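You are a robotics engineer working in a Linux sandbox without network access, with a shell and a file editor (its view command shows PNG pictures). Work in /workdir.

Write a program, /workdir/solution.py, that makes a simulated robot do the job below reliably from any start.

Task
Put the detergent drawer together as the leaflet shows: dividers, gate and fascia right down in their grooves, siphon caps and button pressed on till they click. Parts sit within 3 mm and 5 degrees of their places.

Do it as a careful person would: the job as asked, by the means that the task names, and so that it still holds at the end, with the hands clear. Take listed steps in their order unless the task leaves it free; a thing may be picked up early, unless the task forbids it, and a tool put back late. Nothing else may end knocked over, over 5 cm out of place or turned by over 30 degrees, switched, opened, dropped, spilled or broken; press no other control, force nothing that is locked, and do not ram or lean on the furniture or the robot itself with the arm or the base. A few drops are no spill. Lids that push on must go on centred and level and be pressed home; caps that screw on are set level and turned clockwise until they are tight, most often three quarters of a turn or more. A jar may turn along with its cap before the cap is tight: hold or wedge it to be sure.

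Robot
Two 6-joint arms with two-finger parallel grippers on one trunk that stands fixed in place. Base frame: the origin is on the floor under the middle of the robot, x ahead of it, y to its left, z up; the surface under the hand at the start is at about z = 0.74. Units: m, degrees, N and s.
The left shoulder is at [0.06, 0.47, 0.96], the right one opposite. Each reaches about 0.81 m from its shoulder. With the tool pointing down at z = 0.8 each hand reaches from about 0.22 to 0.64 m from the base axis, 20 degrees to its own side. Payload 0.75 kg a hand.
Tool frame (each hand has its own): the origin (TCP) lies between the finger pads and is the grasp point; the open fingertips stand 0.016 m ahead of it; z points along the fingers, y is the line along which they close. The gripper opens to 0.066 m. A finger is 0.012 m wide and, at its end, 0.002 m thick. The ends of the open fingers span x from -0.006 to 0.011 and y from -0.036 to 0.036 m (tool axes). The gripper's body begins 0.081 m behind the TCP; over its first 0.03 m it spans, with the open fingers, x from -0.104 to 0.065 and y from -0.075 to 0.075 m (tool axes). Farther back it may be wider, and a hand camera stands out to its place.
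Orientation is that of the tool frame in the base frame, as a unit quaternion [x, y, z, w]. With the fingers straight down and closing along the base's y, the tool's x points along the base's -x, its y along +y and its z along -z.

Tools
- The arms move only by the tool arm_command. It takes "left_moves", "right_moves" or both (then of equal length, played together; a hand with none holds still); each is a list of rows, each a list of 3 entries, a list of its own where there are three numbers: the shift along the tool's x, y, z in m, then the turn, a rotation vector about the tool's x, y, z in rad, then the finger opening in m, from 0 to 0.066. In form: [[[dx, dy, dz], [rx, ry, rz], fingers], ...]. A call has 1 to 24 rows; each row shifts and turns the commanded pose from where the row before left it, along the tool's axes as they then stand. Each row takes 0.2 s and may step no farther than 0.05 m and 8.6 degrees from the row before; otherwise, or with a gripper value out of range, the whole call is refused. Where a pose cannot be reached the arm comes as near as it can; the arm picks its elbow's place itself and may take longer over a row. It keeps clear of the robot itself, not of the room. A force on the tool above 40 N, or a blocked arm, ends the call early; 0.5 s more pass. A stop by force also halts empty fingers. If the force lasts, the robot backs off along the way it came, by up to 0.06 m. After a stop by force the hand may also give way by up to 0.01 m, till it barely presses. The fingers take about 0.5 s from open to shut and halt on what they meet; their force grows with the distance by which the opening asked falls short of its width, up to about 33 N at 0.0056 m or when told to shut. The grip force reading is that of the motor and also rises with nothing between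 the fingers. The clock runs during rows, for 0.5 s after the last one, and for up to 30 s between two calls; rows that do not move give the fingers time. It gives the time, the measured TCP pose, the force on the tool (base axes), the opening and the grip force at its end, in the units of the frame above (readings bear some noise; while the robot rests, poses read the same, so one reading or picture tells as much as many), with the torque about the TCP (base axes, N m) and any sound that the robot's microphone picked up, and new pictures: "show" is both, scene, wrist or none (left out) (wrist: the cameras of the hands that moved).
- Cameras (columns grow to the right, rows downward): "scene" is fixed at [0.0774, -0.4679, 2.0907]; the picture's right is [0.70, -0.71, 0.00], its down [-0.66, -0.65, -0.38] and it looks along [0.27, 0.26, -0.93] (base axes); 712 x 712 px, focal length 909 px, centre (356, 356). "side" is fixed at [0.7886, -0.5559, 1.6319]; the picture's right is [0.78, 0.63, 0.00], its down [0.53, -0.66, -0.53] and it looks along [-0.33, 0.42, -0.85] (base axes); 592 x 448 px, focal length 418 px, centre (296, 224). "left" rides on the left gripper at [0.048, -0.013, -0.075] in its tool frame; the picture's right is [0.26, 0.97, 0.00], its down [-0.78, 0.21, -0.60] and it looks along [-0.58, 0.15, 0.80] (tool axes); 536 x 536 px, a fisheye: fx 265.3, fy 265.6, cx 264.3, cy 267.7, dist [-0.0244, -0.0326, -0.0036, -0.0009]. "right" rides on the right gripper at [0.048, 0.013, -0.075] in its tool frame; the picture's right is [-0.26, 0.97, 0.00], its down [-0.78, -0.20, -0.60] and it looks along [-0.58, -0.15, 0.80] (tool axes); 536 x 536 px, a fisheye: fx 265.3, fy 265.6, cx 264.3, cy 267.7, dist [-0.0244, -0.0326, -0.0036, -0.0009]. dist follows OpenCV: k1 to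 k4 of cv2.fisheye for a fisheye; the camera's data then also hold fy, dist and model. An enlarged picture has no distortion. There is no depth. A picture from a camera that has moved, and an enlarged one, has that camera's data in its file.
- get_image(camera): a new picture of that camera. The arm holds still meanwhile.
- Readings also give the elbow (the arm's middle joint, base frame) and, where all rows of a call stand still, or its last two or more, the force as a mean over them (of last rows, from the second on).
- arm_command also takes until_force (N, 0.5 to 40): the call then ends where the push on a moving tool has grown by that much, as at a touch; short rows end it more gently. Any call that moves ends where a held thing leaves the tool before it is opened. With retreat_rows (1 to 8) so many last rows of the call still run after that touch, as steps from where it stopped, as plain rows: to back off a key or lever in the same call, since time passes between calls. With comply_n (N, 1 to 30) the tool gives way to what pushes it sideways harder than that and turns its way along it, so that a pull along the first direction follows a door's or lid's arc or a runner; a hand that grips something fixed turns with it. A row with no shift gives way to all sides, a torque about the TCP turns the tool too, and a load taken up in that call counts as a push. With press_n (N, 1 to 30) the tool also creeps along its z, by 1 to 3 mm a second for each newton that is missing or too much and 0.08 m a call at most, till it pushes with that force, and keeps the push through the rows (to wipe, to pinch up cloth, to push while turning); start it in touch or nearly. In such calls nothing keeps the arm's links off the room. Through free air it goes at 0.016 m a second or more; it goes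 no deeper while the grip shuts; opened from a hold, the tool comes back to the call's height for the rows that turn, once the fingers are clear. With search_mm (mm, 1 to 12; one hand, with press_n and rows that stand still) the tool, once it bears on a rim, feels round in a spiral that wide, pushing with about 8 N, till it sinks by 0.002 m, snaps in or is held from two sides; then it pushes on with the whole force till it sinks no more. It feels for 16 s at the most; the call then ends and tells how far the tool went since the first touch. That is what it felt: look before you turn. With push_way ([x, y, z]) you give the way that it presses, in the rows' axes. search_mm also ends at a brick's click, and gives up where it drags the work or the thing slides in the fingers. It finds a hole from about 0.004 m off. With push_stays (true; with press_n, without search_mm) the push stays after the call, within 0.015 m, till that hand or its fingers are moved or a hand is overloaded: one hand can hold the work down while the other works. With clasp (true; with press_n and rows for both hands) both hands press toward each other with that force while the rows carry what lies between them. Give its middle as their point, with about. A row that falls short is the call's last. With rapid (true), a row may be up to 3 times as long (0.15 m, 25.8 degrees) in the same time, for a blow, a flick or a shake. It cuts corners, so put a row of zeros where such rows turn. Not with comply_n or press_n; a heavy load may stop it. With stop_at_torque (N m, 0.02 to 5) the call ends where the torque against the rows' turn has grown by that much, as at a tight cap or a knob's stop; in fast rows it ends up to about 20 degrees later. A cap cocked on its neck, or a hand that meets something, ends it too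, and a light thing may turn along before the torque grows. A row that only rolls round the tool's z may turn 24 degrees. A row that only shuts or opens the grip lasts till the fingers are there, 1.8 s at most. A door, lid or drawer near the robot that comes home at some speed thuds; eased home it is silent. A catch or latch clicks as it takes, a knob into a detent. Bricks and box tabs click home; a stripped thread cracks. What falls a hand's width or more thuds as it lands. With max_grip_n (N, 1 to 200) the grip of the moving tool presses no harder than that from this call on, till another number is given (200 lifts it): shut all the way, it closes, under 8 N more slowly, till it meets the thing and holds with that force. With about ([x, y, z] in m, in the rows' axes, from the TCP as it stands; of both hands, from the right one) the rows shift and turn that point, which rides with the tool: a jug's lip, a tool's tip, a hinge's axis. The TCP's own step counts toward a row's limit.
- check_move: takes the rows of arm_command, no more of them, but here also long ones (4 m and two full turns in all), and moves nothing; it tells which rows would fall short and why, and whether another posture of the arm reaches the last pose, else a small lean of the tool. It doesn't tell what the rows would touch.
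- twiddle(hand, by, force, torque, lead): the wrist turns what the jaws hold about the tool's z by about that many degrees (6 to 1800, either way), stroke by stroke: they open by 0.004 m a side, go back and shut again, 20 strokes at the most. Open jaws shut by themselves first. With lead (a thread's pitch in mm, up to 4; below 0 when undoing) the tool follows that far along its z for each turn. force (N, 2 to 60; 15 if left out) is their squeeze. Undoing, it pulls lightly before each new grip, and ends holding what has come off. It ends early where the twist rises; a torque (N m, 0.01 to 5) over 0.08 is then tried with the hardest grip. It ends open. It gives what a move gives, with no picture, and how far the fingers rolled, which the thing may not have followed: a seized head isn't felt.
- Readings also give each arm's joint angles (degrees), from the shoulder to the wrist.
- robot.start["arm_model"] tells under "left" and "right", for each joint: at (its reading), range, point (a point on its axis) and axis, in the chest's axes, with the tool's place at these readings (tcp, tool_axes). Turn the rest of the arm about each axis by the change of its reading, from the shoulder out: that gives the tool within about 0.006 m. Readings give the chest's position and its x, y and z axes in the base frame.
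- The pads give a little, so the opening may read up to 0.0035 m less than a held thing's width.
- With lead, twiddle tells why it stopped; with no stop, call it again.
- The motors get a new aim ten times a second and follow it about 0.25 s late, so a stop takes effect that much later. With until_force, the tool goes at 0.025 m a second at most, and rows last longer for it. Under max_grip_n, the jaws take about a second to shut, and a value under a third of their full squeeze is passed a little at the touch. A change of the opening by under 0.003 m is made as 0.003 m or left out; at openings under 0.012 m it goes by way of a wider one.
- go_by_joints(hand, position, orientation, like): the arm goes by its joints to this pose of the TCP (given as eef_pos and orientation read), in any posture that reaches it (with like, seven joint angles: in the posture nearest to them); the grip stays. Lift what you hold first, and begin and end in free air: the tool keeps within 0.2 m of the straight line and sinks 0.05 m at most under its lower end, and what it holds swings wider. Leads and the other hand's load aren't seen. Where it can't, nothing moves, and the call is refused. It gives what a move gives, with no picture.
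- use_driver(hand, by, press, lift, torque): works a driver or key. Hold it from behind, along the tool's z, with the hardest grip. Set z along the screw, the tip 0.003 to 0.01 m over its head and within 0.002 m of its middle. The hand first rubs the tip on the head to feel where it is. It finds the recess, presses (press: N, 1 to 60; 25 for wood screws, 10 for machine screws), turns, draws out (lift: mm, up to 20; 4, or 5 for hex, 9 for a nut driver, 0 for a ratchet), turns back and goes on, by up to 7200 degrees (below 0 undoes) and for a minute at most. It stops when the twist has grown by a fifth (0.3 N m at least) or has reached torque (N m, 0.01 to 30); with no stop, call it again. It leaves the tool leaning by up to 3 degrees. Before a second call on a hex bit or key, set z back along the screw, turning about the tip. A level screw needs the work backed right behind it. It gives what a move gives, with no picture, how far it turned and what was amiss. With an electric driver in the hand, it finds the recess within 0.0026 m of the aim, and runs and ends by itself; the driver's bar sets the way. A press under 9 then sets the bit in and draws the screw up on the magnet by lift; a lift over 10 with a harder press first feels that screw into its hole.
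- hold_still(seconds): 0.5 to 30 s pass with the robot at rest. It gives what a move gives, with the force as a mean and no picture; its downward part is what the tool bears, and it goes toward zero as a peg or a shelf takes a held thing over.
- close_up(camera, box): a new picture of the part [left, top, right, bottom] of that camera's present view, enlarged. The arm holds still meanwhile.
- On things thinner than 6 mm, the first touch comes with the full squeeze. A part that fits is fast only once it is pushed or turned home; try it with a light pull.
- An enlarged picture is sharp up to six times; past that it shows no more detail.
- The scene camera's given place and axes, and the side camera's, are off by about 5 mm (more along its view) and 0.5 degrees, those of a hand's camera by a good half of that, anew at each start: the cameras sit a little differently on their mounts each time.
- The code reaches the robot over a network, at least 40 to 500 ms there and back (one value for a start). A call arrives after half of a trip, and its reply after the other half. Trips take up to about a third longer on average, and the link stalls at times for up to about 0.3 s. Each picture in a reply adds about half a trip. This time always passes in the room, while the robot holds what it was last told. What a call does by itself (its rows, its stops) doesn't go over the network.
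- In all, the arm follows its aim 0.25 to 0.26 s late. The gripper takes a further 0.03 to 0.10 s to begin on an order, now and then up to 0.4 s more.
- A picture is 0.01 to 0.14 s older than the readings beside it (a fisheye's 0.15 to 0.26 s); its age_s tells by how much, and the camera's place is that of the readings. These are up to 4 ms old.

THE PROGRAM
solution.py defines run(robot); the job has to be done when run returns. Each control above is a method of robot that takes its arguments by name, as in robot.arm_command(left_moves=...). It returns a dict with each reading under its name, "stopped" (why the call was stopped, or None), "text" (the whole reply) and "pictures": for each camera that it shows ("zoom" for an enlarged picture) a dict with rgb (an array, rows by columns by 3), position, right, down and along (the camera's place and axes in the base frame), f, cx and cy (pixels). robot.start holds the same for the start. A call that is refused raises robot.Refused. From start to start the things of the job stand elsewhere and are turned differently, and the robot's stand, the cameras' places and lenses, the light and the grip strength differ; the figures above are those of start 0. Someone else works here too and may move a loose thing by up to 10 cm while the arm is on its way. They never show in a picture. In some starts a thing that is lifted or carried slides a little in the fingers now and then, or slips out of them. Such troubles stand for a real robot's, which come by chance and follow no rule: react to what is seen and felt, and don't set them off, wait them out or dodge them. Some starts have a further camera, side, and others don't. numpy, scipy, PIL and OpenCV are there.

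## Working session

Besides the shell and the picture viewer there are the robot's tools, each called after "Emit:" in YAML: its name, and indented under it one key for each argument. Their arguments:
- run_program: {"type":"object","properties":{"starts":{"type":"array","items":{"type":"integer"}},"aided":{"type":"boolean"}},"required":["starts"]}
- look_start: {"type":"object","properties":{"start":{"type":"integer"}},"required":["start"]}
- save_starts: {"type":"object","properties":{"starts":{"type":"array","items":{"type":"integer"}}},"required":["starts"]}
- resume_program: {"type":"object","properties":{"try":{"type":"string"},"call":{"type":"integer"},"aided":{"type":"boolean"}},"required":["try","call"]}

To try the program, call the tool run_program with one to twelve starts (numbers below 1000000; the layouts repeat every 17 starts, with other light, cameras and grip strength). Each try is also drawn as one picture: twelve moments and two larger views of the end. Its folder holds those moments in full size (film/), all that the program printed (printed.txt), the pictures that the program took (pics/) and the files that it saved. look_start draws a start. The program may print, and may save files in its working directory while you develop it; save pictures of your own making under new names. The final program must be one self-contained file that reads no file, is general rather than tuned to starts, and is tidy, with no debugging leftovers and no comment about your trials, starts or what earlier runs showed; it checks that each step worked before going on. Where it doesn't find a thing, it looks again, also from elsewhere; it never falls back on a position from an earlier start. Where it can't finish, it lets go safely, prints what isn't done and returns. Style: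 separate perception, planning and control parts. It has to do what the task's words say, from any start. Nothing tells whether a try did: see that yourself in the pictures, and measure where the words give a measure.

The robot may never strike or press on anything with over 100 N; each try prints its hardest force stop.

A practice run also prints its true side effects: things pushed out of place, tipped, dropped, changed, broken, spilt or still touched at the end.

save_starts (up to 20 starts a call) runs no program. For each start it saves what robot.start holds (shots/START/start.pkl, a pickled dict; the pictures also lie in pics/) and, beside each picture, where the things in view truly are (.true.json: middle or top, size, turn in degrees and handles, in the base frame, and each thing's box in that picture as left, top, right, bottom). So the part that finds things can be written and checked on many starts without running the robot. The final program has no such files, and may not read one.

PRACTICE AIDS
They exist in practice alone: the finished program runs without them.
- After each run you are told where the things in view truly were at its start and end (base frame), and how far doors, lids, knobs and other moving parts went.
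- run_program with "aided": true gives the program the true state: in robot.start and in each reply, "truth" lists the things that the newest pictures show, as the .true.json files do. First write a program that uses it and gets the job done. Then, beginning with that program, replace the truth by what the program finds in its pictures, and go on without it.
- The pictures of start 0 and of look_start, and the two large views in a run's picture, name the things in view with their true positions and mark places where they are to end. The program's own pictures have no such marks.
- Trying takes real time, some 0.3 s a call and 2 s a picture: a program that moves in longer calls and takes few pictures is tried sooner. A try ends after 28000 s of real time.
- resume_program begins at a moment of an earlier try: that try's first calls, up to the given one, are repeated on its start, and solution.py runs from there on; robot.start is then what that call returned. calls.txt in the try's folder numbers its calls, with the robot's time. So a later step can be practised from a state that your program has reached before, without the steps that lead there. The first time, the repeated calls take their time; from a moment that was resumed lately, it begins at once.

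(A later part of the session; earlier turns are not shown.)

View /workdir/runs/069_start212/film.png

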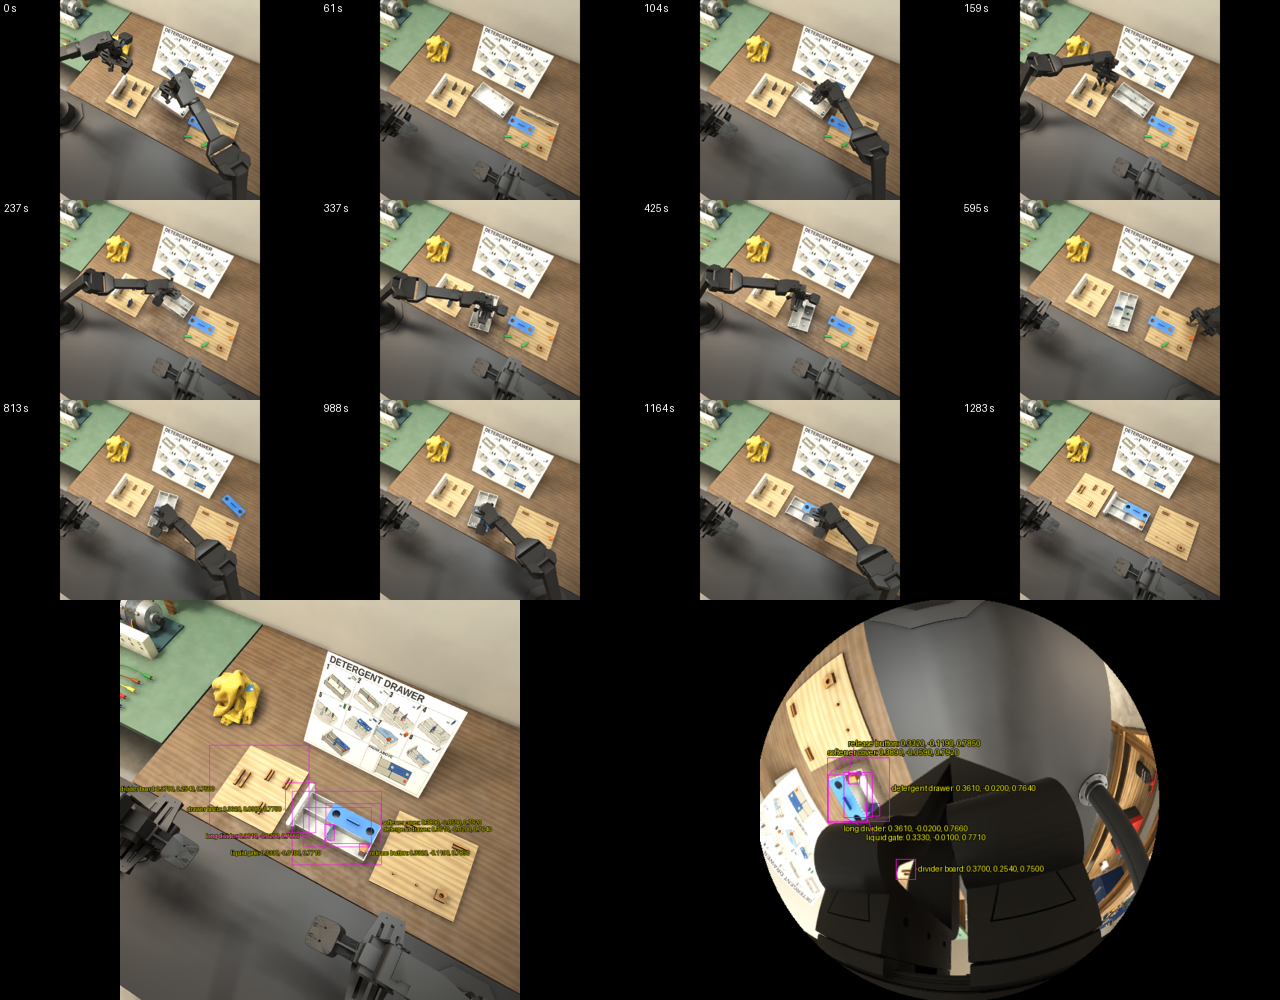

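```bash
cd /workdir && cmp solution.py keep/final_p63.py && echo same && python3 -m py_compile solution.py && echo compiles && grep -nE "open\(|pickle|truth|imwrite|np\.load|np\.save" solution.py | head; ls | head -40; ls -d */ | head -20; find . -maxdepth 3 -type d -name '*212*' | head
```

```text
same
compiles
__pycache__
exp
keep
pics
runs
shots
solution.py
src
start0
tools
view
__pycache__/
exp/
keep/
pics/
runs/
shots/
src/
start0/
tools/
view/
./runs/069_start212
```

```bash
cd /workdir && ls runs/069_start212 | head; echo; cat runs/069_start212/printed.txt | head -60; echo; grep -n -iE "left the|thud|slip|lost" runs/069_start212/calls.txt | head; echo; head -c 1500 runs/069_start212/calls.txt; echo; for d in runs/069_* runs/070_*; do echo "== $d"; cat $d/printed.txt | cut -c1-200 | head -12; grep -c -i thud $d/calls.txt; done
```

```text
calls.txt
film
film.png
pics
printed.txt
solution.py

the cap is not where it was
the right arm was stopped: stopped in row 10 (right hand): the held thing left the tool; the commanded pose is now the measured one
The drawer is put together.


1 1.0 s go_by_joints
2 2.7 s arm_command
3 3.1 s close_up
4 4.9 s arm_command
5 5.3 s close_up
6 11.3 s arm_command
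7 12.5 s go_by_joints
8 14.2 s arm_command
9 14.6 s close_up
10 16.4 s arm_command
11 16.8 s close_up
12 23.3 s arm_command
13 24.6 s arm_command
14 25.0 s get_image
15 25.7 s close_up
16 26.4 s close_up
17 27.0 s close_up
18 27.7 s close_up
19 28.4 s close_up
20 29.0 s close_up
21 29.6 s close_up
22 61.2 s arm_command
23 67.4 s arm_command
24 69.6 s arm_command
25 70.0 s close_up
26 75.9 s arm_command
27 77.5 s arm_command
28 80.0 s arm_command
29 80.4 s close_up
30 84.0 s arm_command
31 84.4 s close_up
32 87.1 s arm_command
33 88.6 s arm_command
34 91.1 s arm_command
35 91.6 s close_up
36 95.3 s arm_command
37 95.8 s close_up
38 97.2 s close_up
39 97.8 s close_up
40 104.4 s arm_command
41 104.9 s close_up
42 109.3 s arm_command
43 109.8 s close_up
44 113.2 s arm_command
45 113.6 s close_up
46 116.7 s arm_command
47 117.1 s close_up
48 120.0 s arm_command
49 120.4 s close_up
50 124.8 s arm_command
51 125.2 s close_up
52 129.1 s arm_command
53 131.4 s arm_command
54 131.8 s close_up
55 138.9 s arm_command
56 145.2 s arm_command
57 150.1 s arm_command
58 154.8 s arm_command
59 155.3 s close_up
60 159.1 s arm_command
61 161.7 s arm_command
62 162.1 s close_up
63 165.4 s arm_command
64 165.8 s close_up
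65 168.7 s arm_command
66 170.2 s arm_command
67 172.7 s arm_command
68 173.2 s close_up
69 176.5 s arm_command
70 176.9 s close_up
71 178.2 s close_up
72 178.9 s cl
== runs/069_start209
The drawer is put together.
0
== runs/069_start210
The drawer is put together.
0
== runs/069_start211
the cap is not where it was
The drawer is put together.
0
== runs/069_start212
the cap is not where it was
the right arm was stopped: stopped in row 10 (right hand): the held thing left the tool; the commanded pose is now the measured one
The drawer is put together.
0
== runs/069_start213
The drawer is put together.
0
== runs/069_start214
The drawer is put together.
0
== runs/069_start215
The drawer is put together.
0
== runs/069_start216
The drawer is put together.
0
== runs/070_start217
The drawer is put together.
0
== runs/070_start218
the fingers do not get to the short divider
The drawer is put together.
0
== runs/070_start219
The drawer is put together.
0
== runs/070_start220
The drawer is put together.
0
== runs/070_start221
the left arm does not reach so far
the left arm was stopped: stopped in row 1 (left hand): the force on the tool passed its limit at 40 N (the readings are from after the stop); the commanded pose is now the measured one
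The drawer is put together.
0
== runs/070_start222
The drawer is put together.
0
== runs/070_start223
The drawer is put together.
0
== runs/070_start224
the left arm does not reach so far
The drawer is put together.
0
```

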